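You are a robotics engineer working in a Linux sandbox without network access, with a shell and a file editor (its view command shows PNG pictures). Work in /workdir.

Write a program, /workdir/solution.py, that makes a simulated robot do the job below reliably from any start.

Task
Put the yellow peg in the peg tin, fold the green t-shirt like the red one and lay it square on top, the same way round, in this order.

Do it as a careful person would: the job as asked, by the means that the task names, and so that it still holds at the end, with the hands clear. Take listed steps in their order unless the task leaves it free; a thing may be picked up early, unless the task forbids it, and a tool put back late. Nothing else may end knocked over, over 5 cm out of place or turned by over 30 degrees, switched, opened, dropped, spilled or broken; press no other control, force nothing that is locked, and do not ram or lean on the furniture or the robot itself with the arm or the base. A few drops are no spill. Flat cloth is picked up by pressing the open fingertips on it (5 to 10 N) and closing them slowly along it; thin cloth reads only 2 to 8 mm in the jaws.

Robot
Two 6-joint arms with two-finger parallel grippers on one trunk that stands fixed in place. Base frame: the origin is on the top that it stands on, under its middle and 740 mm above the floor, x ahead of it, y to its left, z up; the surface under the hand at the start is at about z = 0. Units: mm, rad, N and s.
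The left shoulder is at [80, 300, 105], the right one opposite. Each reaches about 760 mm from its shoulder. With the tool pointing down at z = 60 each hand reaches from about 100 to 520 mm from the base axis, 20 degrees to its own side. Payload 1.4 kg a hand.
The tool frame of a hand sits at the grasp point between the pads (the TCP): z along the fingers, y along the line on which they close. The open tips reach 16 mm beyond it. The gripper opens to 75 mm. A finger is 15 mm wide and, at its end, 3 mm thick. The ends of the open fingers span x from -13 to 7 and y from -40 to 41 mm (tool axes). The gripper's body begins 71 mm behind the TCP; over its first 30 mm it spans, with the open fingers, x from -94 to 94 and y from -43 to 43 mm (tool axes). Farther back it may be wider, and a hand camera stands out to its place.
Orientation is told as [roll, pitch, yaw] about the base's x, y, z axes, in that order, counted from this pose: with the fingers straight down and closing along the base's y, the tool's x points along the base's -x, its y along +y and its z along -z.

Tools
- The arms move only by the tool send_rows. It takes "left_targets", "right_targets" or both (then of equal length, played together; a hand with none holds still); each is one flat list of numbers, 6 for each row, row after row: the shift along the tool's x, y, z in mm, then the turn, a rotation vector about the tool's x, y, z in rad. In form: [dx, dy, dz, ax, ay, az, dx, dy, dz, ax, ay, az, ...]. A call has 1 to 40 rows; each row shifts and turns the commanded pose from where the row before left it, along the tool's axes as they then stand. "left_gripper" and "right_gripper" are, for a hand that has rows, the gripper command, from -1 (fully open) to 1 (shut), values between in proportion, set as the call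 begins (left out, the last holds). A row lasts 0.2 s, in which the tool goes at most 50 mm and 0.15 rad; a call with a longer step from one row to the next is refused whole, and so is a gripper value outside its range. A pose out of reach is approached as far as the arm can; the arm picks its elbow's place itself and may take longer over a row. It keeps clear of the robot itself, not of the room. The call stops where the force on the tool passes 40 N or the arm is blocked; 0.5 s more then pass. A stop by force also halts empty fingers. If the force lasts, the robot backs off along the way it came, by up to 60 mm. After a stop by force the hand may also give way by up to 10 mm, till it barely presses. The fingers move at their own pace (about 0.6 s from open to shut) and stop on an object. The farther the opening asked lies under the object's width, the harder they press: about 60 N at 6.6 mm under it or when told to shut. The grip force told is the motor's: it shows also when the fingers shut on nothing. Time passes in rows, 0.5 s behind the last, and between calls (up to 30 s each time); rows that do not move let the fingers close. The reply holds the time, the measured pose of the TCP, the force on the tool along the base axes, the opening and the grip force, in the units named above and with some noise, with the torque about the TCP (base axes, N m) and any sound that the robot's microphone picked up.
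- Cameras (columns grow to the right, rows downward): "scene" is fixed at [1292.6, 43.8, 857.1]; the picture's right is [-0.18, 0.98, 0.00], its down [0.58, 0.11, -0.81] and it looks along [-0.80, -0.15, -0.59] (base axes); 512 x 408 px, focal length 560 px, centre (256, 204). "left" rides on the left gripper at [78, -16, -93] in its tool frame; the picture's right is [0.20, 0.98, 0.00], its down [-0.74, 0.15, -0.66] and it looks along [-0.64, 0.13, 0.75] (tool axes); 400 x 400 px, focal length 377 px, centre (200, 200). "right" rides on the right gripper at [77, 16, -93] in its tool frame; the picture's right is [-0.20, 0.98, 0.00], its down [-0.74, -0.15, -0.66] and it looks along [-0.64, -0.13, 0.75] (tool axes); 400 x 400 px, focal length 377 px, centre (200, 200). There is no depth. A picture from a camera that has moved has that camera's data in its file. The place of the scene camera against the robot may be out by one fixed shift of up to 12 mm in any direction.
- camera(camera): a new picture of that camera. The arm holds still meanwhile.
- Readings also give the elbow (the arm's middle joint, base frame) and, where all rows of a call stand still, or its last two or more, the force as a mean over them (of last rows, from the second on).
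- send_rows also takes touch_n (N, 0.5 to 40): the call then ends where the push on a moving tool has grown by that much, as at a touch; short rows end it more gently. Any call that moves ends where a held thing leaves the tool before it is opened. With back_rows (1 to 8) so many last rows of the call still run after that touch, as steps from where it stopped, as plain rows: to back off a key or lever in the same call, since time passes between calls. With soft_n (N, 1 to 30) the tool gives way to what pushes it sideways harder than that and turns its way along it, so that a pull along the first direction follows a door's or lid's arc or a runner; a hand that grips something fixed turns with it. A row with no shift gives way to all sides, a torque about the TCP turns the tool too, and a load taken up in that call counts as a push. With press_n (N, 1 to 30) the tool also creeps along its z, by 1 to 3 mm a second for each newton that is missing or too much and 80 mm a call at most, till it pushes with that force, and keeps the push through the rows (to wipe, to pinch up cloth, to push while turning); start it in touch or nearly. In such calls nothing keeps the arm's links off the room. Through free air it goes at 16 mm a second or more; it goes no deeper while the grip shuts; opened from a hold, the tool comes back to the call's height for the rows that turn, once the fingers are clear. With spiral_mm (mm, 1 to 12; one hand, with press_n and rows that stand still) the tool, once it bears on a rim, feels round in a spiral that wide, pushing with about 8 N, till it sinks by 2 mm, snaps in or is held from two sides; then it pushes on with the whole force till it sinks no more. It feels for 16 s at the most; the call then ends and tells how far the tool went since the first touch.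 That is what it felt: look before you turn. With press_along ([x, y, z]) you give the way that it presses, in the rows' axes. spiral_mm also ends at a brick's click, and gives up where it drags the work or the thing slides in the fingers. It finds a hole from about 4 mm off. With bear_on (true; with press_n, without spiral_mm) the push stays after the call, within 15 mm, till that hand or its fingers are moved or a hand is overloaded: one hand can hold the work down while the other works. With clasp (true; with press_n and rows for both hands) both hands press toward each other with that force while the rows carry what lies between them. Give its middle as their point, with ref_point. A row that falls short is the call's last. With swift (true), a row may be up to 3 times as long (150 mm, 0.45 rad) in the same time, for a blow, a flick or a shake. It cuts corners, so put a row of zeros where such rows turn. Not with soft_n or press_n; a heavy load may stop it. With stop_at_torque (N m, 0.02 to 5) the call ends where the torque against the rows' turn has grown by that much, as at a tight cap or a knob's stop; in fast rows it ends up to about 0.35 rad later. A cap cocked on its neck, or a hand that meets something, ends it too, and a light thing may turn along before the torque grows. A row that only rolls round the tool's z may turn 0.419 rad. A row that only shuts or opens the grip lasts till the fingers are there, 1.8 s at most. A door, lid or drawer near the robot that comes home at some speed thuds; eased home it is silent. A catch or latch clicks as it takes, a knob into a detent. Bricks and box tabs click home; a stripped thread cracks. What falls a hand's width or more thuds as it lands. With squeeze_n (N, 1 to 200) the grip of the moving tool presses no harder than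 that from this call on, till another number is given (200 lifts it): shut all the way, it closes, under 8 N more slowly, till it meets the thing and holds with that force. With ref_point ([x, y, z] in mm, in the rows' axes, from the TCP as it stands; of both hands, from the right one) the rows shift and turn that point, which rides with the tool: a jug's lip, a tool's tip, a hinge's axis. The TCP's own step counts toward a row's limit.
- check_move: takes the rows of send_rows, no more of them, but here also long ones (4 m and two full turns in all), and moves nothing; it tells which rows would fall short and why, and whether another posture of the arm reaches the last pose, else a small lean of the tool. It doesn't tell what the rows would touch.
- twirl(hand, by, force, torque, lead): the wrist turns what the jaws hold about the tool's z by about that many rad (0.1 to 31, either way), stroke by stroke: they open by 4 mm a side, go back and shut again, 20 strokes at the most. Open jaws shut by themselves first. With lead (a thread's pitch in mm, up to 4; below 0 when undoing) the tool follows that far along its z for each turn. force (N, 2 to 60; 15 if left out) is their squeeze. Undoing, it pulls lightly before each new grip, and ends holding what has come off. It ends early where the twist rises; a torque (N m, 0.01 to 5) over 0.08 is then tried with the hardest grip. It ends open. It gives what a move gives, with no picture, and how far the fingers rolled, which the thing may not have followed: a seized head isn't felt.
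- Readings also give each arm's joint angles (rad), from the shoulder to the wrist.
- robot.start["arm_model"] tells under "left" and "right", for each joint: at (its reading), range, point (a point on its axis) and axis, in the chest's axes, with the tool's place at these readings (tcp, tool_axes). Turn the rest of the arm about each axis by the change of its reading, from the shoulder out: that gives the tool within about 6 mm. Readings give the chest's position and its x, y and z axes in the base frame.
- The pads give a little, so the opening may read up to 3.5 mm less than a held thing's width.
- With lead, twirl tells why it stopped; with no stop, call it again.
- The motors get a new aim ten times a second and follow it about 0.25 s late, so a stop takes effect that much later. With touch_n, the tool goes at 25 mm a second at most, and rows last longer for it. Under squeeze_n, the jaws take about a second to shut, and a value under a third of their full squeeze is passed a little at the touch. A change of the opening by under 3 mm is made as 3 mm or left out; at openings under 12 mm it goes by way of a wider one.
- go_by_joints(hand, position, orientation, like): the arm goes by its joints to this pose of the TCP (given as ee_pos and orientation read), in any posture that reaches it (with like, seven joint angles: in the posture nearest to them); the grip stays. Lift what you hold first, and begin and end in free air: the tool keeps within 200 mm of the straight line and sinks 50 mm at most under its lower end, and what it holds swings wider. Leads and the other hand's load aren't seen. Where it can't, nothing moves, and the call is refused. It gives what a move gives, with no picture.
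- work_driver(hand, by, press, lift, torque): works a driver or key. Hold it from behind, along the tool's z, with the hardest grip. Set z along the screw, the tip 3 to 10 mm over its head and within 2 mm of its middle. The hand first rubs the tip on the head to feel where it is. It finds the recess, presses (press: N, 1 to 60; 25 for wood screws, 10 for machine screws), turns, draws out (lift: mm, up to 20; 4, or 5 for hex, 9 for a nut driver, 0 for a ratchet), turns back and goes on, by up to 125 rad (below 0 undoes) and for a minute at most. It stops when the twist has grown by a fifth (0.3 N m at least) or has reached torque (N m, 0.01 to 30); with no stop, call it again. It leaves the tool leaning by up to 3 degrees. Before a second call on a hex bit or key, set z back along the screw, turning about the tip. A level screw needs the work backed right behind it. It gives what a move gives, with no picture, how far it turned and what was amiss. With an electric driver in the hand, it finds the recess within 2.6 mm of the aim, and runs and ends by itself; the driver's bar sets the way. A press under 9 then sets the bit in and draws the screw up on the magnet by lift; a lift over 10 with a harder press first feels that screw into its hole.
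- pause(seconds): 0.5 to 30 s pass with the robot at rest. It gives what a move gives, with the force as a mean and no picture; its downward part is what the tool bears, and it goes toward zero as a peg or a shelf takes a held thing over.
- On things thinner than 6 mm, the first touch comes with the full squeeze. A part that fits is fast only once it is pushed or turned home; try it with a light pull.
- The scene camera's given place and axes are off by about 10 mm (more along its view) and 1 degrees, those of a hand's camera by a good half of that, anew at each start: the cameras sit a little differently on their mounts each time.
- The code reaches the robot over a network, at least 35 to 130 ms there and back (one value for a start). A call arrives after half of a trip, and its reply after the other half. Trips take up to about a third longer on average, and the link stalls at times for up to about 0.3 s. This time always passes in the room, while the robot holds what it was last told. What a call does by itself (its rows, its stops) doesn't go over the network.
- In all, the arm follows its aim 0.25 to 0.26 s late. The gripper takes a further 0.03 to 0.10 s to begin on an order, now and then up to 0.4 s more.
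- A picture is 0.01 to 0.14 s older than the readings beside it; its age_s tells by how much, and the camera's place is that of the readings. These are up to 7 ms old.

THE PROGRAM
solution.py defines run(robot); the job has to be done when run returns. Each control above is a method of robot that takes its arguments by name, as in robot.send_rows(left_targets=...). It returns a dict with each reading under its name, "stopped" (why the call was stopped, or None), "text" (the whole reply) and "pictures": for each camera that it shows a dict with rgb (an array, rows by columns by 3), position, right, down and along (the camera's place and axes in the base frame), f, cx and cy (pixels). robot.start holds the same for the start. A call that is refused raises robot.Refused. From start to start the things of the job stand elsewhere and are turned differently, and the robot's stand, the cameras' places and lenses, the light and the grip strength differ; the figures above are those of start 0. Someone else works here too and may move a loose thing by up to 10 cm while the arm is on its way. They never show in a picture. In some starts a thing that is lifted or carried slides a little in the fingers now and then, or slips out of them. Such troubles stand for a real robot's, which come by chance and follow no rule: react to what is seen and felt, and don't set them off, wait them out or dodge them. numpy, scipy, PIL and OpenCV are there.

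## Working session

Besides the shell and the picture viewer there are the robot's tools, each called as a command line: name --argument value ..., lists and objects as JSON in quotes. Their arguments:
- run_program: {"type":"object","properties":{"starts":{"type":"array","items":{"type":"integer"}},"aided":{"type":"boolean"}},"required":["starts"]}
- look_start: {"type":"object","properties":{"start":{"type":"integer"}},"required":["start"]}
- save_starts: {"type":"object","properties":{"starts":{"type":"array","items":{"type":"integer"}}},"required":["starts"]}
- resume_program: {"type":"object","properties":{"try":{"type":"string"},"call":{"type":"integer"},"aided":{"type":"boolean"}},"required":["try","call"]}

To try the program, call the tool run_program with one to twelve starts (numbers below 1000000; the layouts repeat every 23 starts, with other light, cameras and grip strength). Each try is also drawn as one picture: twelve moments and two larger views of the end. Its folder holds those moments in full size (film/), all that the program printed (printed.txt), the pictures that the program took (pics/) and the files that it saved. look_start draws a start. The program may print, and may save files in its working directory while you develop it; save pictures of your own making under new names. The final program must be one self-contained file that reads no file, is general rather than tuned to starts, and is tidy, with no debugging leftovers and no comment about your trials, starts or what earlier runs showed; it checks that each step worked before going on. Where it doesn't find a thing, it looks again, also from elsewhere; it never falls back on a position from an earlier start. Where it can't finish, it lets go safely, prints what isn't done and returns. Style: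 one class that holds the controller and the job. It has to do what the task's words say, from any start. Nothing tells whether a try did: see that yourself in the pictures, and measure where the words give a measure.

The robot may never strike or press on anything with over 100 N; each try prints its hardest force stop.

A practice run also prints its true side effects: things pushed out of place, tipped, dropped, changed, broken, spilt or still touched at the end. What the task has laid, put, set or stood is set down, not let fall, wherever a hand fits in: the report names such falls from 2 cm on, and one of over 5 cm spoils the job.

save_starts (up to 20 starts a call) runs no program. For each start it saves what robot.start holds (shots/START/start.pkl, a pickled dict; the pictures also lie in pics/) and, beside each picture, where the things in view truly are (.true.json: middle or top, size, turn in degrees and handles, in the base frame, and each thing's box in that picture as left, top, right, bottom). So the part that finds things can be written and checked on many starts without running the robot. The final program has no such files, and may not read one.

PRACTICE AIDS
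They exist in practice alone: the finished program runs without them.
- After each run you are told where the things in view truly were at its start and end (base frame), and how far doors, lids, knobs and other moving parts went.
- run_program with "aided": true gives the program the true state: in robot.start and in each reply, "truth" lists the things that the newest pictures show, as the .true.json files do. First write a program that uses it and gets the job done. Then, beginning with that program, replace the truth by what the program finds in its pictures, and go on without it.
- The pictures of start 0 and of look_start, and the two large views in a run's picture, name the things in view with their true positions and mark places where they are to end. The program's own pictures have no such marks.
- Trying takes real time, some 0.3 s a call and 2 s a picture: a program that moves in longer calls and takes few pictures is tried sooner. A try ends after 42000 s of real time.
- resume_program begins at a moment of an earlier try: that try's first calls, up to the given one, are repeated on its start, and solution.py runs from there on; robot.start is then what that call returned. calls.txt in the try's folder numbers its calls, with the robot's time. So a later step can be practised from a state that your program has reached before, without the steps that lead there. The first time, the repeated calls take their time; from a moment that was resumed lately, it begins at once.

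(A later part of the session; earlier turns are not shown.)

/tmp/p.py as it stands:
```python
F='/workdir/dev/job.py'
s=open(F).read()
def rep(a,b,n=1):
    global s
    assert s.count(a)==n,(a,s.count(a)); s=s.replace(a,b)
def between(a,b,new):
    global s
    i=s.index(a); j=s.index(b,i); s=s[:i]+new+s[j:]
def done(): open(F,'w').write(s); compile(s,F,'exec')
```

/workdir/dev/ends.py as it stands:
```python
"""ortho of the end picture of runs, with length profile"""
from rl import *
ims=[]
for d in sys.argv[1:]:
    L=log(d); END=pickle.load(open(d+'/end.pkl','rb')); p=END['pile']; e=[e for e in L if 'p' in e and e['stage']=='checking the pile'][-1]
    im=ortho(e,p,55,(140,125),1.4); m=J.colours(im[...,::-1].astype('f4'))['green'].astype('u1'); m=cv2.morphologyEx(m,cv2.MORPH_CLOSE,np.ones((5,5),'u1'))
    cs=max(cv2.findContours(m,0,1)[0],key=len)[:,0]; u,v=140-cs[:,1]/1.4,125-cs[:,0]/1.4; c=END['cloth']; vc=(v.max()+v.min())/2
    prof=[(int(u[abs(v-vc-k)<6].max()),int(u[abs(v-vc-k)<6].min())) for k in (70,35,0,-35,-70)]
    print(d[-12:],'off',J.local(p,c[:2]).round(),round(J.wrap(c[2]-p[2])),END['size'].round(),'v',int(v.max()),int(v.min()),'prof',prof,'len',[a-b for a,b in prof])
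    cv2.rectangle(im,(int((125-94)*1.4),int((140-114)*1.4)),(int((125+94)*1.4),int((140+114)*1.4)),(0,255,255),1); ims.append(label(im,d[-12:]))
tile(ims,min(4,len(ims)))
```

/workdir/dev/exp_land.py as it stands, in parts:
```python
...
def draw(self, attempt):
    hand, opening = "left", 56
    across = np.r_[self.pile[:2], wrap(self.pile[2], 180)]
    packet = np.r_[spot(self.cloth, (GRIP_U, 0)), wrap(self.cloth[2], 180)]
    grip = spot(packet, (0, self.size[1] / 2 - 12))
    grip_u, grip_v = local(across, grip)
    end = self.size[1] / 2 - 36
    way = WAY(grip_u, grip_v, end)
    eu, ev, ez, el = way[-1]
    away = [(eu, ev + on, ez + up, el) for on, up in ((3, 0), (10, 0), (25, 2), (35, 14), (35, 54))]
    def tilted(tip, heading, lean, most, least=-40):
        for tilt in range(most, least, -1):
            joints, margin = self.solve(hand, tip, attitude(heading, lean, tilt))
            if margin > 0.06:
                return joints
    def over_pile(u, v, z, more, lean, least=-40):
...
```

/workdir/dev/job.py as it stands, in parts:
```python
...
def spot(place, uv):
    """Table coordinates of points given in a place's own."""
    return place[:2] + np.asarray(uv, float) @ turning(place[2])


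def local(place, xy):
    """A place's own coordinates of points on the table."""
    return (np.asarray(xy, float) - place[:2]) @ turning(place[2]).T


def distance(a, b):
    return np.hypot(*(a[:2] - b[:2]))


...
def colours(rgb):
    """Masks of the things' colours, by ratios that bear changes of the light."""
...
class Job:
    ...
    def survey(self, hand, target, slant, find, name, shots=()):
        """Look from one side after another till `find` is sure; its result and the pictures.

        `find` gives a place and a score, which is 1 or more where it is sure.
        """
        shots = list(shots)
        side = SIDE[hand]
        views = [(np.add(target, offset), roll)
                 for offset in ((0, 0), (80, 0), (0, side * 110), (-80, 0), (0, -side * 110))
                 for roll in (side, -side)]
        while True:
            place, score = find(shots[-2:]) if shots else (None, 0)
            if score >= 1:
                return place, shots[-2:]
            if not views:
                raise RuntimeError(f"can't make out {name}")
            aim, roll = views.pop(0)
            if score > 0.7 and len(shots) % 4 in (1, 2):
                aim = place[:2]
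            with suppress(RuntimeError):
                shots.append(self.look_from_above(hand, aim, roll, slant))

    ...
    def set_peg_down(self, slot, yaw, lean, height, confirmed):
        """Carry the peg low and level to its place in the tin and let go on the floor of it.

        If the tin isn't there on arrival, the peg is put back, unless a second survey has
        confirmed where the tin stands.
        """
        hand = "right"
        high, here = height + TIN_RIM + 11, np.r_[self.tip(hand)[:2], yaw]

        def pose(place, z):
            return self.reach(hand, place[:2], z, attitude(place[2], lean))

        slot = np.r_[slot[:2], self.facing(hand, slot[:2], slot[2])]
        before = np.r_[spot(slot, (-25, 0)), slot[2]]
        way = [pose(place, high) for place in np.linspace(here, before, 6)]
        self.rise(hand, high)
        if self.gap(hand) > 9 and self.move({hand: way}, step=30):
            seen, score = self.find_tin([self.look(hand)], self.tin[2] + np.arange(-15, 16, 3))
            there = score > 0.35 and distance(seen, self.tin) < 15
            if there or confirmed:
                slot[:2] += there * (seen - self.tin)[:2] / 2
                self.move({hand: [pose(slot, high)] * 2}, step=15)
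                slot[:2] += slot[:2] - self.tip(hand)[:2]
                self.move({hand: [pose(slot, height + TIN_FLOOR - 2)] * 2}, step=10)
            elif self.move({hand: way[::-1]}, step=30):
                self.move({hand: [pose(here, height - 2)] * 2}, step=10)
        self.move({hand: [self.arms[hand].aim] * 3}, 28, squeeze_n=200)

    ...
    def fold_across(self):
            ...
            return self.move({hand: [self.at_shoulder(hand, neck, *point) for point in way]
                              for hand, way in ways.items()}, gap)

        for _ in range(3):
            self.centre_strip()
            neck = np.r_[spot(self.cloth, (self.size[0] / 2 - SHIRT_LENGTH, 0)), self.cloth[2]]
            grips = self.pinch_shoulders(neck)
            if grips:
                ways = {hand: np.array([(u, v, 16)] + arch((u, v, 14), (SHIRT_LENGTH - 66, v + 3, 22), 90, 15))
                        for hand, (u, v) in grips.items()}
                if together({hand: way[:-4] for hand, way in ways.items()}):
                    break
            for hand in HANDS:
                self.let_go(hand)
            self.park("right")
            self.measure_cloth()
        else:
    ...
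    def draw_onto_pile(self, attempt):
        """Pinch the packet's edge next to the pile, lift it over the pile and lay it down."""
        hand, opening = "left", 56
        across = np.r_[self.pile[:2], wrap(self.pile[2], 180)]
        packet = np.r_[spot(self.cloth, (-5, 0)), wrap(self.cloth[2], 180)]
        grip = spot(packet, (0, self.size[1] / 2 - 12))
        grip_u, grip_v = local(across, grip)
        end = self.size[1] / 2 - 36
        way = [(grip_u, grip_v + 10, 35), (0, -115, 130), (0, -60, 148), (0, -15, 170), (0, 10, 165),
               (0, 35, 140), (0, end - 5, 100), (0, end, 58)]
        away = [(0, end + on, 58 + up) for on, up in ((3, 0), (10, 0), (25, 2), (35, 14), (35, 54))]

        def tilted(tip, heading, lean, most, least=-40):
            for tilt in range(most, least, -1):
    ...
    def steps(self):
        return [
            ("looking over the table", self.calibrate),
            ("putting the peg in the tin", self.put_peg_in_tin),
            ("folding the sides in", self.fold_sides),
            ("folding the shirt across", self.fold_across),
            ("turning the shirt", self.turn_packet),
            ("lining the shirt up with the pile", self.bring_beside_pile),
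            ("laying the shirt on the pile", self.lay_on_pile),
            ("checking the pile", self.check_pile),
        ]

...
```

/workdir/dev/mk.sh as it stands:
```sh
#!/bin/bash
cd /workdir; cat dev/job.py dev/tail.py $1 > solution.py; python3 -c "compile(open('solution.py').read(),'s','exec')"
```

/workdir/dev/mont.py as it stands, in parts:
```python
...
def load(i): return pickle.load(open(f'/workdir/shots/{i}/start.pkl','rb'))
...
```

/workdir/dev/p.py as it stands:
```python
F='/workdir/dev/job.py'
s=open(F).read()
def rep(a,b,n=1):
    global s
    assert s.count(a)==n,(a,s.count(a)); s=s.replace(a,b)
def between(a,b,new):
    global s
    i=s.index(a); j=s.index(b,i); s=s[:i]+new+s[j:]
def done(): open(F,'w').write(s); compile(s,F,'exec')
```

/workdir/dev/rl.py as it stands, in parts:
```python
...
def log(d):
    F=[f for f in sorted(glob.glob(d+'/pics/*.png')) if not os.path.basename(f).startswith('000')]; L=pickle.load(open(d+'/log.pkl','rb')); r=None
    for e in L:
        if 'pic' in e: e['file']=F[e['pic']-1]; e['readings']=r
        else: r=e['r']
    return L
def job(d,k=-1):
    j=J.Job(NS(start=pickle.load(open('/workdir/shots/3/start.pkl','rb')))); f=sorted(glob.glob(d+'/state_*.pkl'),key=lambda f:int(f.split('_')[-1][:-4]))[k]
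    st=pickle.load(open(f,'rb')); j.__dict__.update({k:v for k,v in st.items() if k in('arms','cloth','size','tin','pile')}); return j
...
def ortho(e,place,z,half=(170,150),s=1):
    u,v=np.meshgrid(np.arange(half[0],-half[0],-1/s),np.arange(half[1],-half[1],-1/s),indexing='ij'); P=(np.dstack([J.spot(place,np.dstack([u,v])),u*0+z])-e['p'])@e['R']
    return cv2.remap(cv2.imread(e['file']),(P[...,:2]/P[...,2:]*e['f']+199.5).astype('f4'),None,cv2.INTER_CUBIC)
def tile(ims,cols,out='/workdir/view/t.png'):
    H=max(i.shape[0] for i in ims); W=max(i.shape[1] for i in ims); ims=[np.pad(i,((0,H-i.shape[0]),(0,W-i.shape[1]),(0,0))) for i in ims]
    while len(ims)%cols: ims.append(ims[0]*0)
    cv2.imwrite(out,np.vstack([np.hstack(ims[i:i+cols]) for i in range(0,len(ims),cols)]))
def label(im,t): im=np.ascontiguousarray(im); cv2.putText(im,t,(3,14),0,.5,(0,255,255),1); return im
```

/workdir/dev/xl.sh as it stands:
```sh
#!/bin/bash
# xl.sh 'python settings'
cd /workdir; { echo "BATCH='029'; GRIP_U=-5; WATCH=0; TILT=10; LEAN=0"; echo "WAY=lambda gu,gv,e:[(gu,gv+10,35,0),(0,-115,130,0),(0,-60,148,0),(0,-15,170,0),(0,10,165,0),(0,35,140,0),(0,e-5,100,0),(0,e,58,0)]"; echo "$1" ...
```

View /workdir/view/t.png

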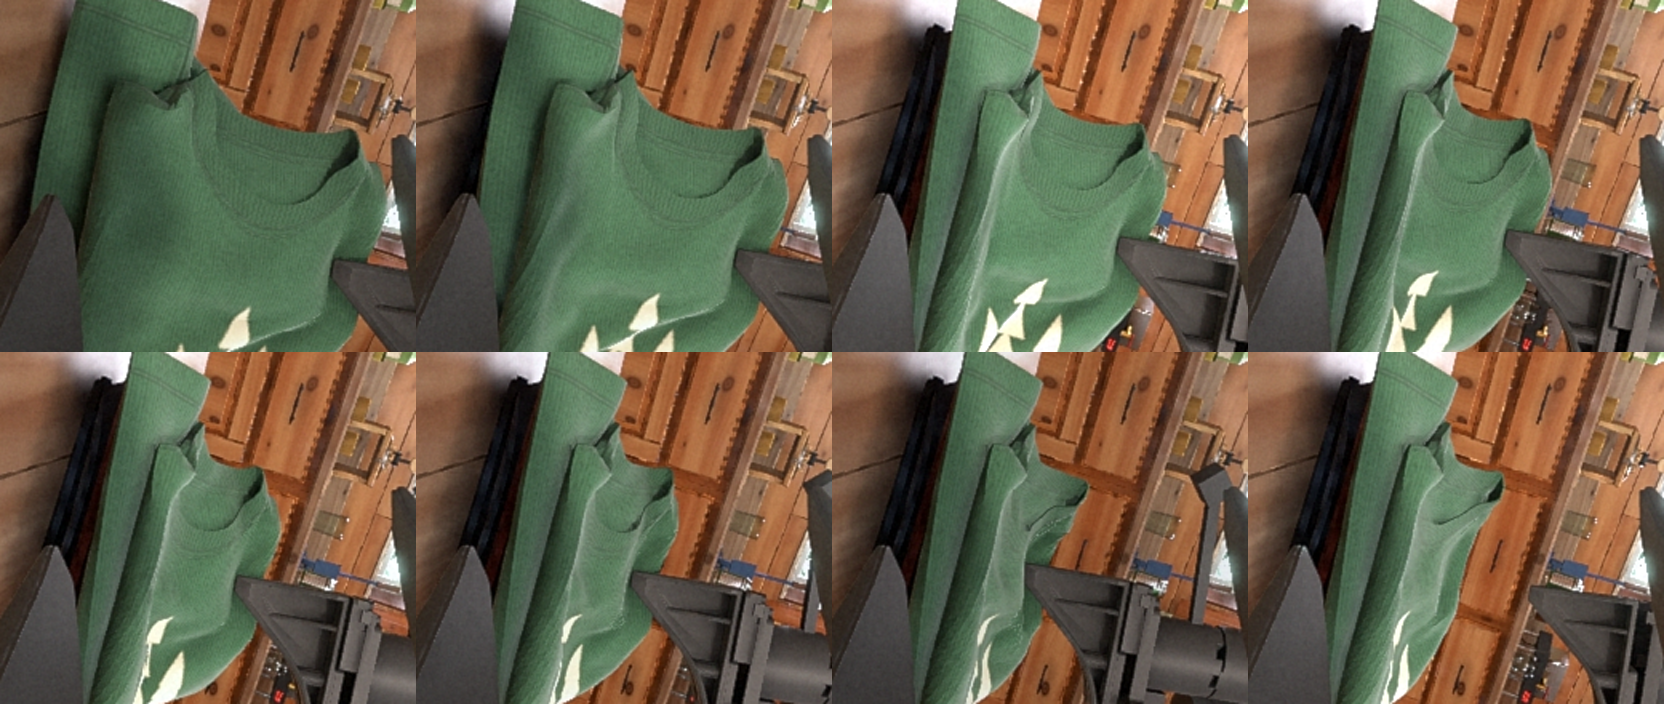

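```bash
cd /workdir/dev; ls ../runs/032_start512/pics; python3 - <<'EOF'
s=open('rl.py').read()
s=s.replace("L=pickle.load(open(d+'/log.pkl','rb')); r=None","L=pickle.load(open(d+'/log.pkl','rb')); r=None; F=F[-max(e.get('pic',0) for e in L):] if L[0]['n']>1 else F")
open('rl.py','w').write(s)
EOF
python3 ends.py ../runs/029_start512 ../runs/03[2-4]_start512
```

```text
148_left.json
148_left.png
157_left.json
157_left.png
029_start512 off [14. -4.] 3 [191. 196.] v 98 -112 prof [(105, -86), (105, -79), (106, -82), (111, -92), (110, -105)] len [191, 184, 188, 203, 215]
032_start512 off [-7. 10.] 12 [191. 183.] v 125 -102 prof [(66, -106), (66, -110), (55, -100), (95, -105), (86, -117)] len [172, 176, 155, 200, 203]
033_start512 off [-0. -3.] 0 [190. 201.] v 97 -105 prof [(93, -94), (90, -90), (89, -99), (94, -122), (92, -122)] len [187, 180, 188, 216, 214]
034_start512 off [-12.  -7.] -14 [188. 194.] v 109 -111 prof [(99, -89), (95, -96), (82, -113), (75, -134), (70, -122)] len [188, 191, 195, 209, 192]
```

View /workdir/view/t.png

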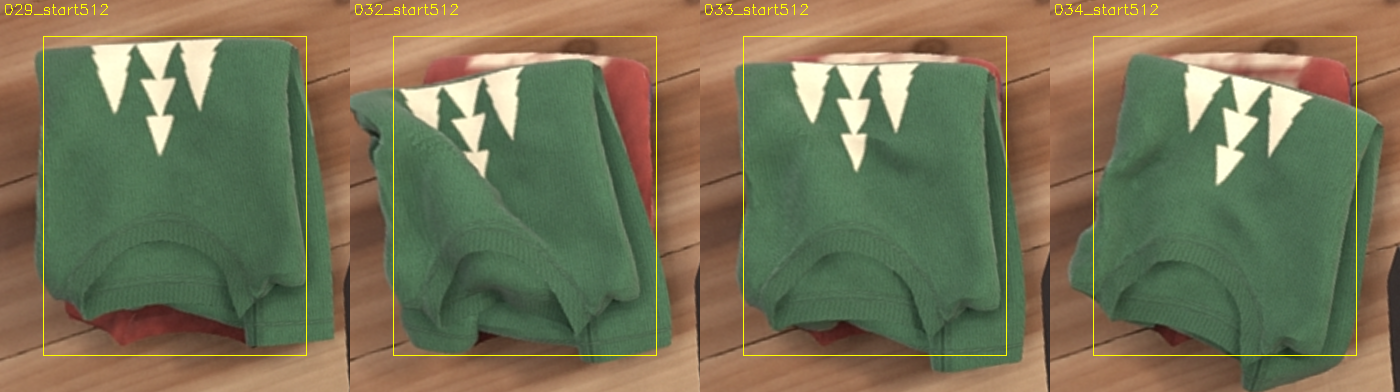

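```bash
cd /workdir/dev; ./xl.sh "WAY=lambda gu,gv,e:[(gu,gv+10,35,0),(0,-115,130,0),(0,-60,148,0),(0,-20,160,0),(0,-2,135,0),(0,10,100,0),(0,22,74,0),(0,38,62,0),(0,e,58,0)]"
```

```text
(no output)
```

resume_program --try "029_start512" --call 117

```text
start 512: the program ran to its end; ended at 312 s after 8 calls; force stops 0; side effects: none; picture: runs/035_start512/film.png
truly, at the start (base frame, mm): yellow peg middle [498.0, -290.0, 8.0], turned -80.0 degrees; camp tin top [359.0, -364.0, 4.0], turned 106.0 degrees; green t-shirt middle [461.0, 17.0, 2.0], its own corners (two of the hem, then the upper outer ends) [[690.0, 187.0, 2.0], [695.0, -146.0, 2.0], [350.0, -237.0, 3.0], [342.0, 267.0, 3.0]], the middle of its top edge [258.0, 14.0, 2.0], 100% lying open; peg tin middle [359.0, -364.0, 18.0], turned 106.0 degrees; dolly peg middle [358.0, -384.0, 12.0], turned 16.0 degrees; dolly peg middle [375.0, -399.0, 12.0], turned -164.0 degrees; folded red t-shirt middle [366.0, 442.0, 31.0], turned 70.0 degrees; folded blue t-shirt middle [371.0, 447.0, 10.0], turned 68.0 degrees
truly, at the end (base frame, mm): yellow peg middle [356.0, -345.0, 12.0], turned 15.0 degrees; camp tin top [359.0, -364.0, 4.0], turned 106.0 degrees; green t-shirt middle [371.0, 420.0, 53.0], its own corners (two of the hem, then the upper outer ends) [[241.0, 418.0, 62.0], [276.0, 495.0, 58.0], [333.0, 371.0, 55.0], [365.0, 479.0, 53.0]], the middle of its top edge [289.0, 455.0, 56.0], 27% lying open; dolly peg middle [358.0, -384.0, 12.0], turned 16.0 degrees; peg tin middle [359.0, -364.0, 18.0], turned 106.0 degrees; dolly peg middle [375.0, -399.0, 12.0], turned -164.0 degrees; folded red t-shirt middle [366.0, 442.0, 31.0], turned 70.0 degrees; folded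 blue t-shirt middle [371.0, 447.0, 10.0], turned 68.0 degrees
```

```bash
cd /workdir/dev; ./xl.sh "WAY=lambda gu,gv,e:[(gu,gv+10,35,0),(0,-115,110,0),(0,-75,128,0),(0,-45,125,0),(0,-20,105,0),(0,0,85,0),(0,20,70,0),(0,38,62,0),(0,e,58,0)]"
```

```text
(no output)
```

resume_program --try "029_start512" --call 117

```text
start 512: the program ran to its end; ended at 311 s after 8 calls; force stops 0; side effects: none; picture: runs/036_start512/film.png
truly, at the start (base frame, mm): yellow peg middle [498.0, -290.0, 8.0], turned -80.0 degrees; camp tin top [359.0, -364.0, 4.0], turned 106.0 degrees; green t-shirt middle [461.0, 17.0, 2.0], its own corners (two of the hem, then the upper outer ends) [[690.0, 187.0, 2.0], [695.0, -146.0, 2.0], [350.0, -237.0, 3.0], [342.0, 267.0, 3.0]], the middle of its top edge [258.0, 14.0, 2.0], 100% lying open; peg tin middle [359.0, -364.0, 18.0], turned 106.0 degrees; dolly peg middle [358.0, -384.0, 12.0], turned 16.0 degrees; dolly peg middle [375.0, -399.0, 12.0], turned -164.0 degrees; folded red t-shirt middle [366.0, 442.0, 31.0], turned 70.0 degrees; folded blue t-shirt middle [371.0, 447.0, 10.0], turned 68.0 degrees
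truly, at the end (base frame, mm): yellow peg middle [356.0, -345.0, 12.0], turned 15.0 degrees; camp tin top [359.0, -364.0, 4.0], turned 106.0 degrees; green t-shirt middle [371.0, 413.0, 45.0], its own corners (two of the hem, then the upper outer ends) [[240.0, 403.0, 44.0], [294.0, 469.0, 45.0], [336.0, 369.0, 32.0], [363.0, 472.0, 54.0]], the middle of its top edge [288.0, 446.0, 62.0], 25% lying open; dolly peg middle [358.0, -384.0, 12.0], turned 16.0 degrees; peg tin middle [359.0, -364.0, 18.0], turned 106.0 degrees; dolly peg middle [375.0, -399.0, 12.0], turned -164.0 degrees; folded red t-shirt middle [374.0, 473.0, 31.0], turned 72.0 degrees; folded blue t-shirt middle [374.0, 457.0, 10.0], turned 68.0 degrees
```

```bash
cd /workdir/dev; ./xl.sh "GRIP_U=-25; WAY=lambda gu,gv,e:[(gu,gv+10,35,0),(-20,-115,130,0),(-28,-60,148,0),(-32,-20,160,0),(-32,-2,135,0),(-30,10,100,0),(-26,22,74,0),(-22,38,62,0),(-22,e,58,0)]"
```

```text
(no output)
```

resume_program --try "029_start512" --call 117

```text
start 512: the program ran to its end; ended at 311 s after 8 calls; force stops 0; side effects: none; picture: runs/037_start512/film.png
truly, at the start (base frame, mm): yellow peg middle [498.0, -290.0, 8.0], turned -80.0 degrees; camp tin top [359.0, -364.0, 4.0], turned 106.0 degrees; green t-shirt middle [461.0, 17.0, 2.0], its own corners (two of the hem, then the upper outer ends) [[690.0, 187.0, 2.0], [695.0, -146.0, 2.0], [350.0, -237.0, 3.0], [342.0, 267.0, 3.0]], the middle of its top edge [258.0, 14.0, 2.0], 100% lying open; peg tin middle [359.0, -364.0, 18.0], turned 106.0 degrees; dolly peg middle [358.0, -384.0, 12.0], turned 16.0 degrees; dolly peg middle [375.0, -399.0, 12.0], turned -164.0 degrees; folded red t-shirt middle [366.0, 442.0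, 31.0], turned 70.0 degrees; folded blue t-shirt middle [371.0, 447.0, 10.0], turned 68.0 degrees
truly, at the end (base frame, mm): yellow peg middle [356.0, -345.0, 12.0], turned 15.0 degrees; camp tin top [359.0, -364.0, 4.0], turned 106.0 degrees; green t-shirt middle [358.0, 423.0, 52.0], its own corners (two of the hem, then the upper outer ends) [[227.0, 440.0, 49.0], [272.0, 509.0, 55.0], [314.0, 377.0, 55.0], [364.0, 484.0, 55.0]], the middle of its top edge [284.0, 470.0, 47.0], 28% lying open; dolly peg middle [358.0, -384.0, 12.0], turned 16.0 degrees; peg tin middle [359.0, -364.0, 18.0], turned 106.0 degrees; dolly peg middle [375.0, -399.0, 12.0], turned -164.0 degrees; folded red t-shirt middle [366.0, 442.0, 31.0], turned 70.0 degrees; folded blue t-shirt middle [371.0, 447.0, 10.0], turned 68.0 degrees
```

```bash
cd /workdir/dev; python3 ends.py ../runs/029_start512 ../runs/03[5-7]_start512; grep -h "pinch\|draw" ../runs/03[5-7]*/out.txt | cut -c1-120
```

```text
029_start512 off [14. -4.] 3 [191. 196.] v 98 -112 prof [(105, -86), (105, -79), (106, -82), (111, -92), (110, -105)] len [191, 184, 188, 203, 215]
035_start512 off [  4. -16.] -3 [210. 190.] v 82 -115 prof [(110, -86), (72, -100), (88, -97), (101, -110), (105, -110)] len [196, 172, 185, 211, 215]
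036_start512 off [  9. -20.] -5 [194. 179.] v 72 -116 prof [(110, -81), (79, -87), (87, -82), (75, -104), (97, -105)] len [191, 166, 169, 179, 202]
037_start512 off [-11. -19.] -8 [213. 189.] v 86 -121 prof [(105, -107), (102, -112), (93, -117), (57, -130), (87, -127)] len [212, 214, 210, 187, 214]
#119 t=297.9 w=38 pinch left [314. 309.   7.] err [ 2.  1. 10.] F [1. 0. 7.] gap 55.6
#120 t=299.6 w=87 pinch left [311. 303.   6.] err [-1. -5.  9.] F [ 0. -0.  7.] gap 4.5
#121 t=303.4 w=194 draw left [379. 494.  60.] err [-5. -4.  2.] F [-7. -5. -4.] gap 4.5
#122 t=304.9 w=236 draw left [396. 532. 102.] err [  0.   1. -10.] F [-4. -1. -2.] gap 29.5
#119 t=297.6 w=33 pinch left [315. 309.   6.] err [3. 1. 9.] F [4. 0. 7.] gap 55.6
#120 t=299.4 w=73 pinch left [314. 303.   5.] err [ 2. -5.  9.] F [0. 0. 7.] gap 4.4
#121 t=302.8 w=153 draw left [380. 491.  59.] err [-4. -8.  1.] F [-7. -5. -3.] gap 4.3
#122 t=304.3 w=188 draw left [395. 531. 102.] err [ -1.  -0. -10.] F [-1.  0. -2.] gap 30.3
#119 t=297.6 w=28 pinch left [295. 315.   6.] err [2. 1. 9.] F [1. 0. 7.] gap 55.6
#120 t=299.4 w=66 pinch left [292. 309.   6.] err [-1. -5. 10.] F [-0.  0.  8.] gap 4.9
#121 t=302.9 w=148 draw left [359. 501.  59.] err [-4. -4.  1.] F [-5. -5. -1.] gap 4.9
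#122 t=304.5 w=179 draw left [374. 540. 103.] err [-0.  1. -9.] F [-2. -1. -3.] gap 29.9
```

View /workdir/view/t.png

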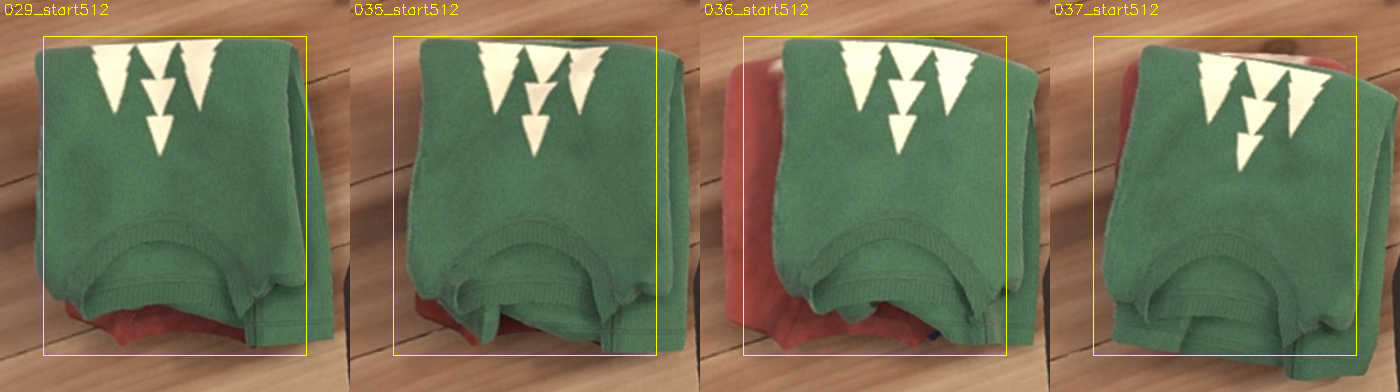

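```bash
cd /workdir/dev; ./xl.sh "GRIP_U=-24; WAY=lambda gu,gv,e:[(gu,gv+10,35,0),(-16,-115,130,0),(-10,-60,148,0),(-6,-15,162,0),(-6,8,137,0),(-9,22,100,0),(-13,34,74,0),(-18,50,62,0),(-22,e+13,58,0)]"
```

```text
(no output)
```

resume_program --try "029_start512" --call 117

```text
start 512: the program ran to its end; ended at 312 s after 8 calls; force stops 0; side effects: none; picture: runs/038_start512/film.png
truly, at the start (base frame, mm): yellow peg middle [498.0, -290.0, 8.0], turned -80.0 degrees; camp tin top [359.0, -364.0, 4.0], turned 106.0 degrees; green t-shirt middle [461.0, 17.0, 2.0], its own corners (two of the hem, then the upper outer ends) [[690.0, 187.0, 2.0], [695.0, -146.0, 2.0], [350.0, -237.0, 3.0], [342.0, 267.0, 3.0]], the middle of its top edge [258.0, 14.0, 2.0], 100% lying open; peg tin middle [359.0, -364.0, 18.0], turned 106.0 degrees; dolly peg middle [358.0, -384.0, 12.0], turned 16.0 degrees; dolly peg middle [375.0, -399.0, 12.0], turned -164.0 degrees; folded red t-shirt middle [366.0, 442.0, 31.0], turned 70.0 degrees; folded blue t-shirt middle [371.0, 447.0, 10.0], turned 68.0 degrees
truly, at the end (base frame, mm): yellow peg middle [356.0, -345.0, 12.0], turned 15.0 degrees; camp tin top [359.0, -364.0, 4.0], turned 106.0 degrees; green t-shirt middle [371.0, 432.0, 54.0], its own corners (two of the hem, then the upper outer ends) [[240.0, 435.0, 55.0], [278.0, 504.0, 48.0], [333.0, 382.0, 55.0], [370.0, 494.0, 54.0]], the middle of its top edge [292.0, 472.0, 58.0], 27% lying open; dolly peg middle [358.0, -384.0, 12.0], turned 16.0 degrees; peg tin middle [359.0, -364.0, 18.0], turned 106.0 degrees; dolly peg middle [375.0, -399.0, 12.0], turned -164.0 degrees; folded red t-shirt middle [366.0, 442.0, 31.0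], turned 70.0 degrees; folded blue t-shirt middle [371.0, 447.0, 10.0], turned 68.0 degrees
```

```bash
cd /workdir/dev; ./xl.sh "GRIP_U=-16; WAY=lambda gu,gv,e:[(gu,gv+10,35,0),(-14,-115,130,0),(-12,-60,148,0),(-10,-15,162,0),(-10,8,137,0),(-11,22,100,0),(-13,34,74,0),(-15,50,62,0),(-16,e+13,58,0)]"
```

```text
(no output)
```

resume_program --try "029_start512" --call 117

```text
start 512: the program ran to its end; ended at 312 s after 8 calls; force stops 0; side effects: none; picture: runs/039_start512/film.png
truly, at the start (base frame, mm): yellow peg middle [498.0, -290.0, 8.0], turned -80.0 degrees; camp tin top [359.0, -364.0, 4.0], turned 106.0 degrees; green t-shirt middle [461.0, 17.0, 2.0], its own corners (two of the hem, then the upper outer ends) [[690.0, 187.0, 2.0], [695.0, -146.0, 2.0], [350.0, -237.0, 3.0], [342.0, 267.0, 3.0]], the middle of its top edge [258.0, 14.0, 2.0], 100% lying open; peg tin middle [359.0, -364.0, 18.0], turned 106.0 degrees; dolly peg middle [358.0, -384.0, 12.0], turned 16.0 degrees; dolly peg middle [375.0, -399.0, 12.0], turned -164.0 degrees; folded red t-shirt middle [366.0, 442.0, 31.0], turned 70.0 degrees; folded blue t-shirt middle [371.0, 447.0, 10.0], turned 68.0 degrees
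truly, at the end (base frame, mm): yellow peg middle [356.0, -345.0, 12.0], turned 15.0 degrees; camp tin top [359.0, -364.0, 4.0], turned 106.0 degrees; green t-shirt middle [369.0, 436.0, 53.0], its own corners (two of the hem, then the upper outer ends) [[240.0, 441.0, 55.0], [275.0, 509.0, 53.0], [331.0, 387.0, 55.0], [369.0, 499.0, 54.0]], the middle of its top edge [289.0, 474.0, 57.0], 27% lying open; dolly peg middle [358.0, -384.0, 12.0], turned 16.0 degrees; peg tin middle [359.0, -364.0, 18.0], turned 106.0 degrees; dolly peg middle [375.0, -399.0, 12.0], turned -164.0 degrees; folded red t-shirt middle [366.0, 442.0, 31.0], turned 70.0 degrees; folded blue t-shirt middle [371.0, 447.0, 10.0], turned 68.0 degrees
```

```bash
cd /workdir/dev; ./xl.sh "GRIP_U=-34; WAY=lambda gu,gv,e:[(gu,gv+10,35,0),(-22,-115,130,0),(-14,-60,148,0),(-8,-15,162,0),(-8,8,137,0),(-12,22,100,0),(-18,34,74,0),(-25,50,62,0),(-32,e+13,58,0)]"
```

```text
(no output)
```

resume_program --try "029_start512" --call 117

```text
start 512: the program ran to its end; ended at 313 s after 8 calls; force stops 0; side effects: none; picture: runs/040_start512/film.png
truly, at the start (base frame, mm): yellow peg middle [498.0, -290.0, 8.0], turned -80.0 degrees; camp tin top [359.0, -364.0, 4.0], turned 106.0 degrees; green t-shirt middle [461.0, 17.0, 2.0], its own corners (two of the hem, then the upper outer ends) [[690.0, 187.0, 2.0], [695.0, -146.0, 2.0], [350.0, -237.0, 3.0], [342.0, 267.0, 3.0]], the middle of its top edge [258.0, 14.0, 2.0], 100% lying open; peg tin middle [359.0, -364.0, 18.0], turned 106.0 degrees; dolly peg middle [358.0, -384.0, 12.0], turned 16.0 degrees; dolly peg middle [375.0, -399.0, 12.0], turned -164.0 degrees; folded red t-shirt middle [366.0, 442.0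, 31.0], turned 70.0 degrees; folded blue t-shirt middle [371.0, 447.0, 10.0], turned 68.0 degrees
truly, at the end (base frame, mm): yellow peg middle [356.0, -345.0, 12.0], turned 15.0 degrees; camp tin top [359.0, -364.0, 4.0], turned 106.0 degrees; green t-shirt middle [365.0, 428.0, 53.0], its own corners (two of the hem, then the upper outer ends) [[236.0, 439.0, 58.0], [277.0, 506.0, 47.0], [323.0, 381.0, 55.0], [366.0, 487.0, 54.0]], the middle of its top edge [293.0, 467.0, 62.0], 27% lying open; dolly peg middle [358.0, -384.0, 12.0], turned 16.0 degrees; peg tin middle [359.0, -364.0, 18.0], turned 106.0 degrees; dolly peg middle [375.0, -399.0, 12.0], turned -164.0 degrees; folded red t-shirt middle [366.0, 442.0, 31.0], turned 70.0 degrees; folded blue t-shirt middle [371.0, 447.0, 10.0], turned 68.0 degrees
```

```bash
cd /workdir/dev; python3 ends.py ../runs/037_start512 ../runs/03[8-9]_start512 ../runs/040_start512; grep -h "pinch\|draw" ../runs/03[8-9]*/out.txt ../runs/040*/out.txt | cut -c1-120
```

```text
037_start512 off [-11. -19.] -8 [213. 189.] v 86 -121 prof [(105, -107), (102, -112), (93, -117), (57, -130), (87, -127)] len [212, 214, 210, 187, 214]
038_start512 off [  0. -11.] -2 [212. 193.] v 97 -107 prof [(110, -92), (75, -104), (85, -97), (89, -114), (100, -115)] len [202, 179, 182, 203, 215]
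039_start512 off [-5. -6.] -3 [214. 197.] v 100 -103 prof [(105, -105), (64, -107), (77, -102), (87, -117), (96, -118)] len [210, 171, 179, 204, 214]
040_start512 off [ -4. -13.] -7 [208. 193.] v 97 -114 prof [(108, -95), (103, -103), (95, -102), (71, -122), (93, -120)] len [203, 206, 197, 193, 213]
#119 t=297.8 w=31 pinch left [295. 315.   6.] err [ 2.  1. 10.] F [2. 1. 8.] gap 55.6
#120 t=299.6 w=76 pinch left [293. 308.   6.] err [-1. -5. 10.] F [-1. -0.  7.] gap 4.9
#121 t=303.5 w=170 draw left [364. 511.  61.] err [-4. -6.  3.] F [-5. -6. -2.] gap 4.8
#122 t=305.1 w=200 draw left [378. 549. 103.] err [-1. -1. -9.] F [-0. -0. -2.] gap 29.8
#119 t=297.9 w=30 pinch left [303. 312.   7.] err [ 2.  1. 10.] F [1. 0. 8.] gap 55.6
#120 t=299.6 w=71 pinch left [301. 306.   6.] err [-1. -5. 10.] F [0. 0. 8.] gap 5.1
#121 t=303.4 w=165 draw left [370. 512.  61.] err [-3. -4.  3.] F [-6. -6. -2.] gap 4.9
#122 t=305.1 w=201 draw left [384. 549. 102.] err [ -1.  -0. -10.] F [-4. -3. -4.] gap 30.0
#119 t=297.8 w=30 pinch left [286. 318.   7.] err [ 2.  1. 10.] F [2. 0. 8.] gap 55.6
#120 t=300.5 w=85 pinch left [283. 310.   6.] err [-1. -7. 10.] F [-1.  0.  8.] gap 4.5
#121 t=304.4 w=177 draw left [355. 515.  61.] err [-3. -6.  3.] F [-5. -6. -2.] gap 4.4
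#122 t=306.0 w=213 draw left [368. 555. 104.] err [-1.  1. -8.] F [4. 3. 1.] gap 30.4
```

View /workdir/view/t.png

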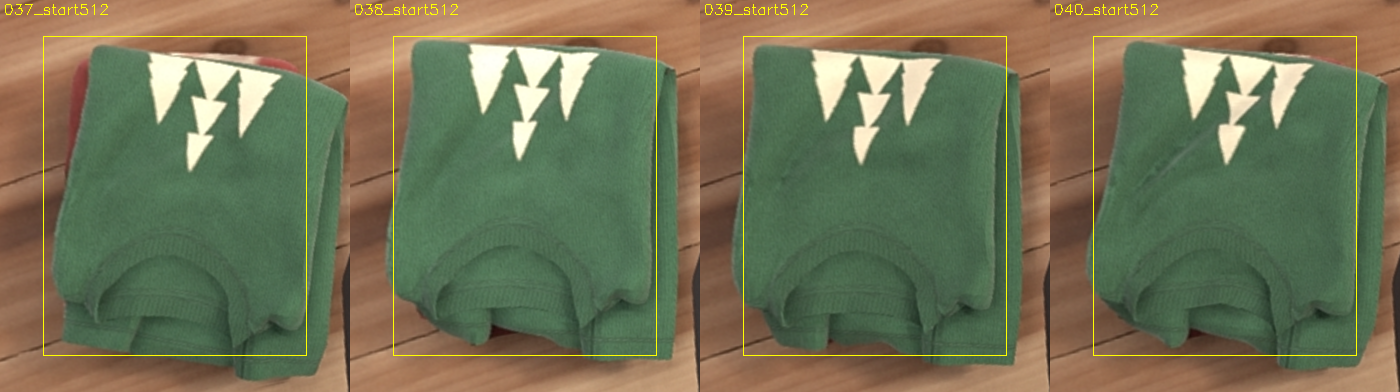

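```bash
cd /workdir/dev; cat > slides.py <<'EOF'
from rl import *
import re
num=lambda s:np.array([float(x) for x in s.split()])
for d in sys.argv[1:]:
    t=open(d+'/out.txt').read().split('\n'); out=[]; S=[]; stage=''
    for l in t:
        if '=====' in l: stage=l.split('===== ')[1][:4]; out.append('|') if stage in('turn','lini') else 0
        m=re.search(r'slide left \[(.*?)\] err \[(.*?)\] F \[(.*?)\]',l)
        if m: S.append([num(x) for x in m.groups()])
        elif S and 'rise' in l:
            a,b=S[0],S[-1]; r=a[0][:2]-(80,300); mv=(S[1][0]-S[1][1]-a[0])[:2]; goal=(S[1][0]-S[1][1])[:2]
            out.append('(d%.0f out%.0f r%.0f F%.0f>%.0f lag%.0f left%.0f)'%(np.hypot(*mv),np.hypot(*(goal-(80,300)))-np.hypot(*r),np.hypot(*(goal-(80,300))),a[2][2],S[1][2][2],np.hypot(*S[1][1][:2]),np.hypot(*(b[0][:2]-goal)))); S=[]
    print(d[-3:],*out)
EOF
python3 slides.py ../runs/029_*
```

```text
507 (d32 out25 r484 F4>3 lag13 left4) | (d104 out-93 r358 F4>6 lag8 left6) | (d43 out11 r379 F6>2 lag9 left1)
508 (d28 out22 r490 F1>6 lag14 left1) | (d137 out-114 r353 F8>6 lag11 left5) | (d77 out-76 r285 F6>8 lag24 left3)
509 (d63 out50 r483 F6>2 lag15 left3) (d11 out10 r483 F0>6 lag6 left4) | (d121 out-103 r353 F7>6 lag8 left6) | (d107 out37 r396 F5>2 lag9 left1)
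510 (d129 out86 r413 F8>3 lag15 left1) | (d110 out-102 r353 F8>7 lag7 left6) | (d197 out56 r414 F7>3 lag13 left0)
512 (d102 out-75 r312 F7>8 lag20 left4) | (d143 out-125 r353 F3>5 lag9 left3) | (d161 out-158 r219 F6>8 lag30 left4)
513 (d91 out68 r415 F6>2 lag11 left1) | (d110 out-100 r353 F6>6 lag7 left6) | (d146 out33 r394 F7>3 lag11 left1)
515 (d80 out70 r423 F7>2 lag13 left1) | (d109 out-97 r353 F6>6 lag5 left3) | (d228 out-155 r204 F7>10 lag21 left4)
516 (d78 out53 r410 F6>3 lag12 left1) | (d117 out-108 r353 F8>7 lag6 left6) | (d216 out60 r431 F8>2 lag13 left1)
518 (d20 out20 r487 F4>6 lag14 left6) (d13 out13 r486 F4>2 lag10 left5) | (d117 out-103 r353 F6>4 lag12 left1) | (d177 out-152 r225 F4>10 lag22 left5) (d23 out-23 r217 F8>8 lag19 left12)
521 (d89 out78 r422 F9>3 lag16 left2) | (d115 out-107 r353 F8>8 lag15 left6) | (d256 out-154 r218 F7>12 lag17 left7)
523 (d125 out79 r408 F6>1 lag13 left1) | (d100 out-90 r353 F7>5 lag11 left5) | (d200 out-81 r275 F5>8 lag11 left2)
528 (d112 out89 r417 F6>2 lag11 left2) | (d108 out-98 r353 F6>5 lag8 left4) | (d165 out69 r412 F6>2 lag11 left1)
```

```bash
cd /workdir/dev; for n in 515 521 510 508; do echo == $n; grep find ../runs/029_start$n/out.txt | sed -e 's/^#[0-9]* t=[0-9.]* w=[0-9]* find the //' -e 's/pic [0-9]* //' -e 's/\.[0-9]* / /g' -e 's/  */ /g' | awk '{printf "%s; ", $0}'; echo; done; python3 - <<'EOF'
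import re,glob,numpy as np
from collections import defaultdict
S=defaultdict(list)
for f in glob.glob('/workdir/runs/02[79]_*/out.txt'):
    for m in re.finditer(r'find the (.*?) pic \d+ \[.*\] ([\d.-]+)',open(f).read()): S[m.group(1)].append(float(m.group(2)))
for k,v in S.items(): print(k,len(v),np.percentile(v,[0,10,25,50,75,100]).round(2))
EOF
```

```text
== 515
green shirt [340 120 -6.] 1.09; peg tin [ 308 -232 138.] 1.09; yellow peg [ 524 -142 168.] 0.79; yellow peg [ 526 -138 164.] 1.34; peg tin [ 308 -232 141.] 1.38; yellow peg [ 330 -214 136.] 1.38; green shirt [348 140 -3.] 1.15; green shirt [346 122 -3.] 0.98; green shirt [346 122 -3.] 1.28; folded shirt [333 131 -5 427 168.6] 0.9; folded shirt [342 131 -5 428 167.1] 1; folded shirt [369 61 -1 434 167.3] 1; folded shirt [460 61 180 215 174.6] 1; red shirt [216 564 18.] 0.85; red shirt [224 562 15.] 0.98; red shirt [224 558 15.] 0.93; red shirt [226 560 17.] 0.9; red shirt [220 564 15.] 0.84; red shirt [220 562 15.] 1.04; folded shirt [404 153 9 220 176.4] 1; red shirt [220 560 17.] 0.93; red shirt [220 558 17.] 0.92; red shirt [226 560 17.] 0.93; red shirt [224 560 17.] 0.98; red shirt [218 560 15.] 0.99; red shirt [222 558 15.] 1.0; folded shirt [283 340 15 221 176.3] 1; red shirt [224 560 17.] 0.93; red shirt [226 558 17.] 0.91; red shirt [226 556 15.] 0.93; red shirt [226 560 17.] 0.96; red shirt [220 560 15.] 0.98; red shirt [224 558 15.] 1.01; folded shirt [229 568 21 203 180.4] 1; 
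== 521
green shirt [348 208 -9.] 0.83; green shirt [346 200 -9.] 1.36; peg tin [ 350 -226 30.] 1.4; yellow peg [ 484 -192 64.] 1.06; peg tin [ 348 -228 30.] 1.41; yellow peg [ 348 -206 32.] 1.35; green shirt [344 146 -3.] 1.18; green shirt [354 130 0.] 1.0; green shirt [344 128 -3.] 1.27; folded shirt [335 138 -2 435 170.2] 0.9; folded shirt [337 138 -2 428 170.7] 1; folded shirt [373 59 -1 434 170.8] 1; folded shirt [470 60 177 215 180.2] 1; red shirt [228 592 13.] 0.87; red shirt [230 590 11.] 1.09; folded shirt [421 156 12 228 182.7] 1; red shirt [232 596 15.] 0.92; red shirt [234 594 13.] 1.12; folded shirt [287 376 15 220 181.7] 1; red shirt [228 594 15.] 0.91; red shirt [234 594 15.] 1.13; folded shirt [229 598 12 210 180.4] 1; 
== 510
green shirt [396 196 -6.] 1.4; peg tin [ 330 -236 12.] 1.08; yellow peg [ 504 -180 44.] 1.24; peg tin [ 328 -234 9.] 1.24; yellow peg [ 336 -212 12.] 1.33; green shirt [374 186 -3.] 1.26; green shirt [376 172 -3.] 1.03; folded shirt [370 185 -7 434 167.4] 0.9; folded shirt [364 185 -6 424 169.1] 1; folded shirt [3.800e+02 6.310e+01 3.000e-01 4.435e+02 1.672e+02] 0.99; folded shirt [3.799e+02 6.310e+01 4.000e-01 4.372e+02 1.679e+02] 1; folded shirt [466 63 181 213 174.7] 1; red shirt [462 592 35.] 0.8; red shirt [462 590 35.] 1.16; folded shirt [407 161 33 216 178.1] 1; red shirt [458 590 35.] 1.02; folded shirt [489 334 34 220 176.1] 1; red shirt [458 590 35.] 1.02; folded shirt [461 588 35 214 181.8] 1; 
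== 508
green shirt [368 38 -3.] 1.06; peg tin [ 428 -304 6.] 1.34; yellow peg [ 464 -120 156.] 0.37; yellow peg [ 524 -108 48.] 0.38; yellow peg [ 226 -250 148.] 0.4; yellow peg [ 522 -414 156.] 1.21; peg tin [ 426 -304 6.] 1.37; yellow peg [ 428 -284 8.] 1.35; green shirt [352 28 0.] 1.02; green shirt [354 14 0.] 1.1; folded shirt [346 23 -0 428 174.1] 1; folded shirt [367 30 -2 432 175.3] 1; folded shirt [455 23 174 221 178.6] 1; red shirt [316 426 5.] 0.85; red shirt [318 424 8.] 1.08; folded shirt [409 159 16 227 186.5] 1; red shirt [320 426 5.] 0.88; red shirt [316 424 8.] 1.01; folded shirt [346 196 7 225 183.4] 1; red shirt [316 424 5.] 0.87; red shirt [316 424 8.] 1.01; folded shirt [316 420 9 195 180.3] 1; 
green shirt 84 [0.83 0.98 1.04 1.12 1.22 1.42]
peg tin 58 [0.74 0.96 1.07 1.34 1.38 1.44]
yellow peg 61 [0.37 0.69 1.16 1.26 1.33 1.4 ]
folded shirt 191 [0.8 0.9 1.  1.  1.  1. ]
red shirt 127 [0.8  0.87 0.93 1.01 1.09 1.16]
```

```bash
cd /workdir/dev; python3 - <<'EOF'
from rl import *
ims=[]
for n in (515,508,521,512):
    d=f'../runs/029_start{n}'; L=log(d); E=[e for e in L if 'p' in e and e['stage']=='turning the shirt'][:2]; j=job(d); p=j.pile
    for e in E:
        im=ortho(e,p,32,(160,140),1); rgb=im[...,::-1].astype('f4'); m=J.colours(rgb)['red']
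        r,g,b=np.moveaxis(np.log(cv2.GaussianBlur(rgb,(0,0),.8)+4),-1,0); print(n,'in r-g',np.percentile((r-g)[150:250,70:210],[5,50,95]).round(2),'gr',np.percentile((2*g-r-b)[150:250,70:210],[5,50,95]).round(2),'out',np.percentile((r-g)[:,-30:],[50,95]).round(2),np.percentile((2*g-r-b)[:,-30:],[5,50]).round(2))
        o=im.copy(); o[m]=(255,0,255); ims.append(np.vstack([label(im,str(n)),o])[::2,::2][:, :].repeat(1,0))
tile([cv2.resize(i,None,fx=1.3,fy=1.3) for i in ims],8)
EOF
```

```text
515 in r-g [0.64 0.7  0.74] gr [-0.66 -0.61 -0.55] out [0.23 0.27] [-0.07 -0.04]
515 in r-g [0.64 0.71 0.74] gr [-0.66 -0.62 -0.55] out [0.22 0.26] [-0.08 -0.04]
508 in r-g [0.08 0.68 0.74] gr [-0.66 -0.59 -0.07] out [0.23 0.28] [-0.08 -0.02]
508 in r-g [0.62 0.7  0.74] gr [-0.66 -0.61 -0.53] out [0.19 0.29] [-0.11 -0.02]
521 in r-g [0.61 0.67 0.71] gr [-0.6  -0.57 -0.51] out [0.23 0.28] [-0.07 -0.  ]
521 in r-g [0.62 0.68 0.72] gr [-0.61 -0.58 -0.52] out [0.2  0.26] [-0.07 -0.01]
512 in r-g [0.68 0.75 0.79] gr [-0.67 -0.64 -0.58] out [0.27 0.39] [-0.11 -0.05]
512 in r-g [0.   0.71 0.75] gr [-0.65 -0.61  0.  ] out [0.32 0.38] [-0.08 -0.03]
```

View /workdir/view/t.png

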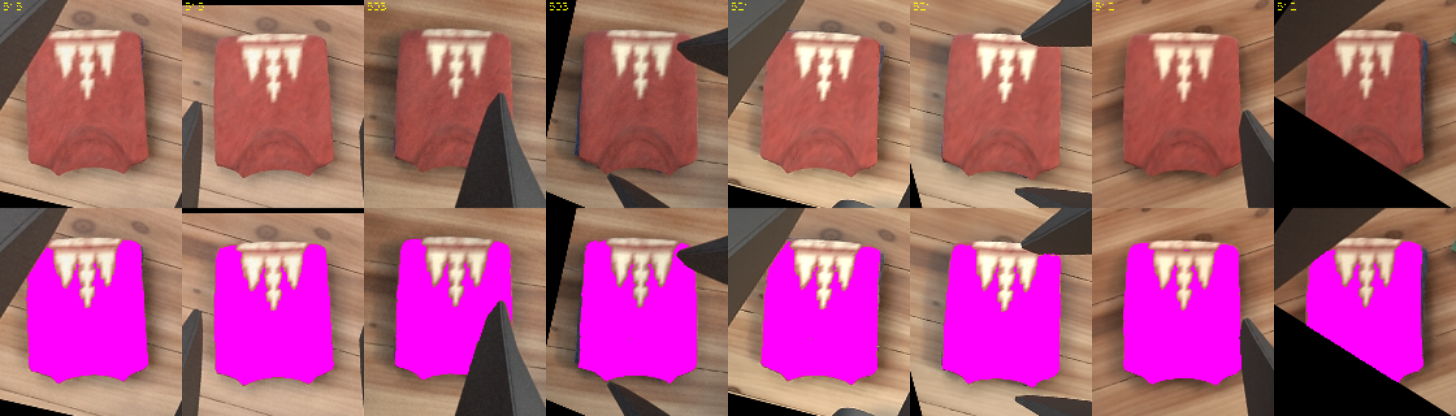

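```bash
cd /workdir/dev; cat > /tmp/e.py <<'EOF'
exec(open('/workdir/dev/p.py').read())
rep('''        `find` gives a place and a score, which is 1 or more where it is sure.
''','''        `find` gives a place and a score, which is 1 or more where it is sure. A little less will
        do once further views have brought nothing better.
''')
rep("            if score >= 1:\n","            if score >= min(1, 1.06 - 0.03 * len(shots)):\n")
rep("distance(seen, self.tin) < 15","distance(seen, self.tin) < 22")
rep("SHIRT_LENGTH - 66, v + 3, 22","SHIRT_LENGTH - 57, v + 3, 22")
rep('''        """Pinch the packet's edge next to the pile, lift it over the pile and lay it down."""
''','''        """Pinch the packet's edge next to the pile, lift it over the pile and lay it down.

        It is brought down a little short and drawn flat for the rest, which spreads its corners.
        """
''')
rep("spot(self.cloth, (-5, 0))","spot(self.cloth, (-15, 0))")
between("        end = self.size[1] / 2 - 36\n","        def tilted(",'''        end = self.size[1] / 2 - 25
        middle = local(across, spot(self.pile, (-11, 0)))[0]
        way = [(grip_u, grip_v + 10, 35)] + [(middle, v, z) for v, z in (
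            (-115, 130), (-60, 148), (-15, 162), (end - 58, 137), (end - 44, 100), (end - 32, 74),
            (end - 16, 62), (end, 58))]
        away = [(middle, end + on, 58 + up) for on, up in ((3, 0), (10, 0), (25, 2), (35, 14), (35, 54))]

''')
done()
EOF
python3 /tmp/e.py; ./mk.sh
(python3 dry.py 0 1 2 3 4 5 6 7 8 9 10 11 > /tmp/d1.txt 2>&1 &  python3 dry.py 12 13 14 15 16 17 18 19 20 21 22 > /tmp/d2.txt 2>&1; wait); cat /tmp/d1.txt /tmp/d2.txt | grep -v "^==\|time" | sort | uniq -c | cut -c1-200
```

```text
     23 The peg is in the tin and the green shirt lies folded on the red one.
```

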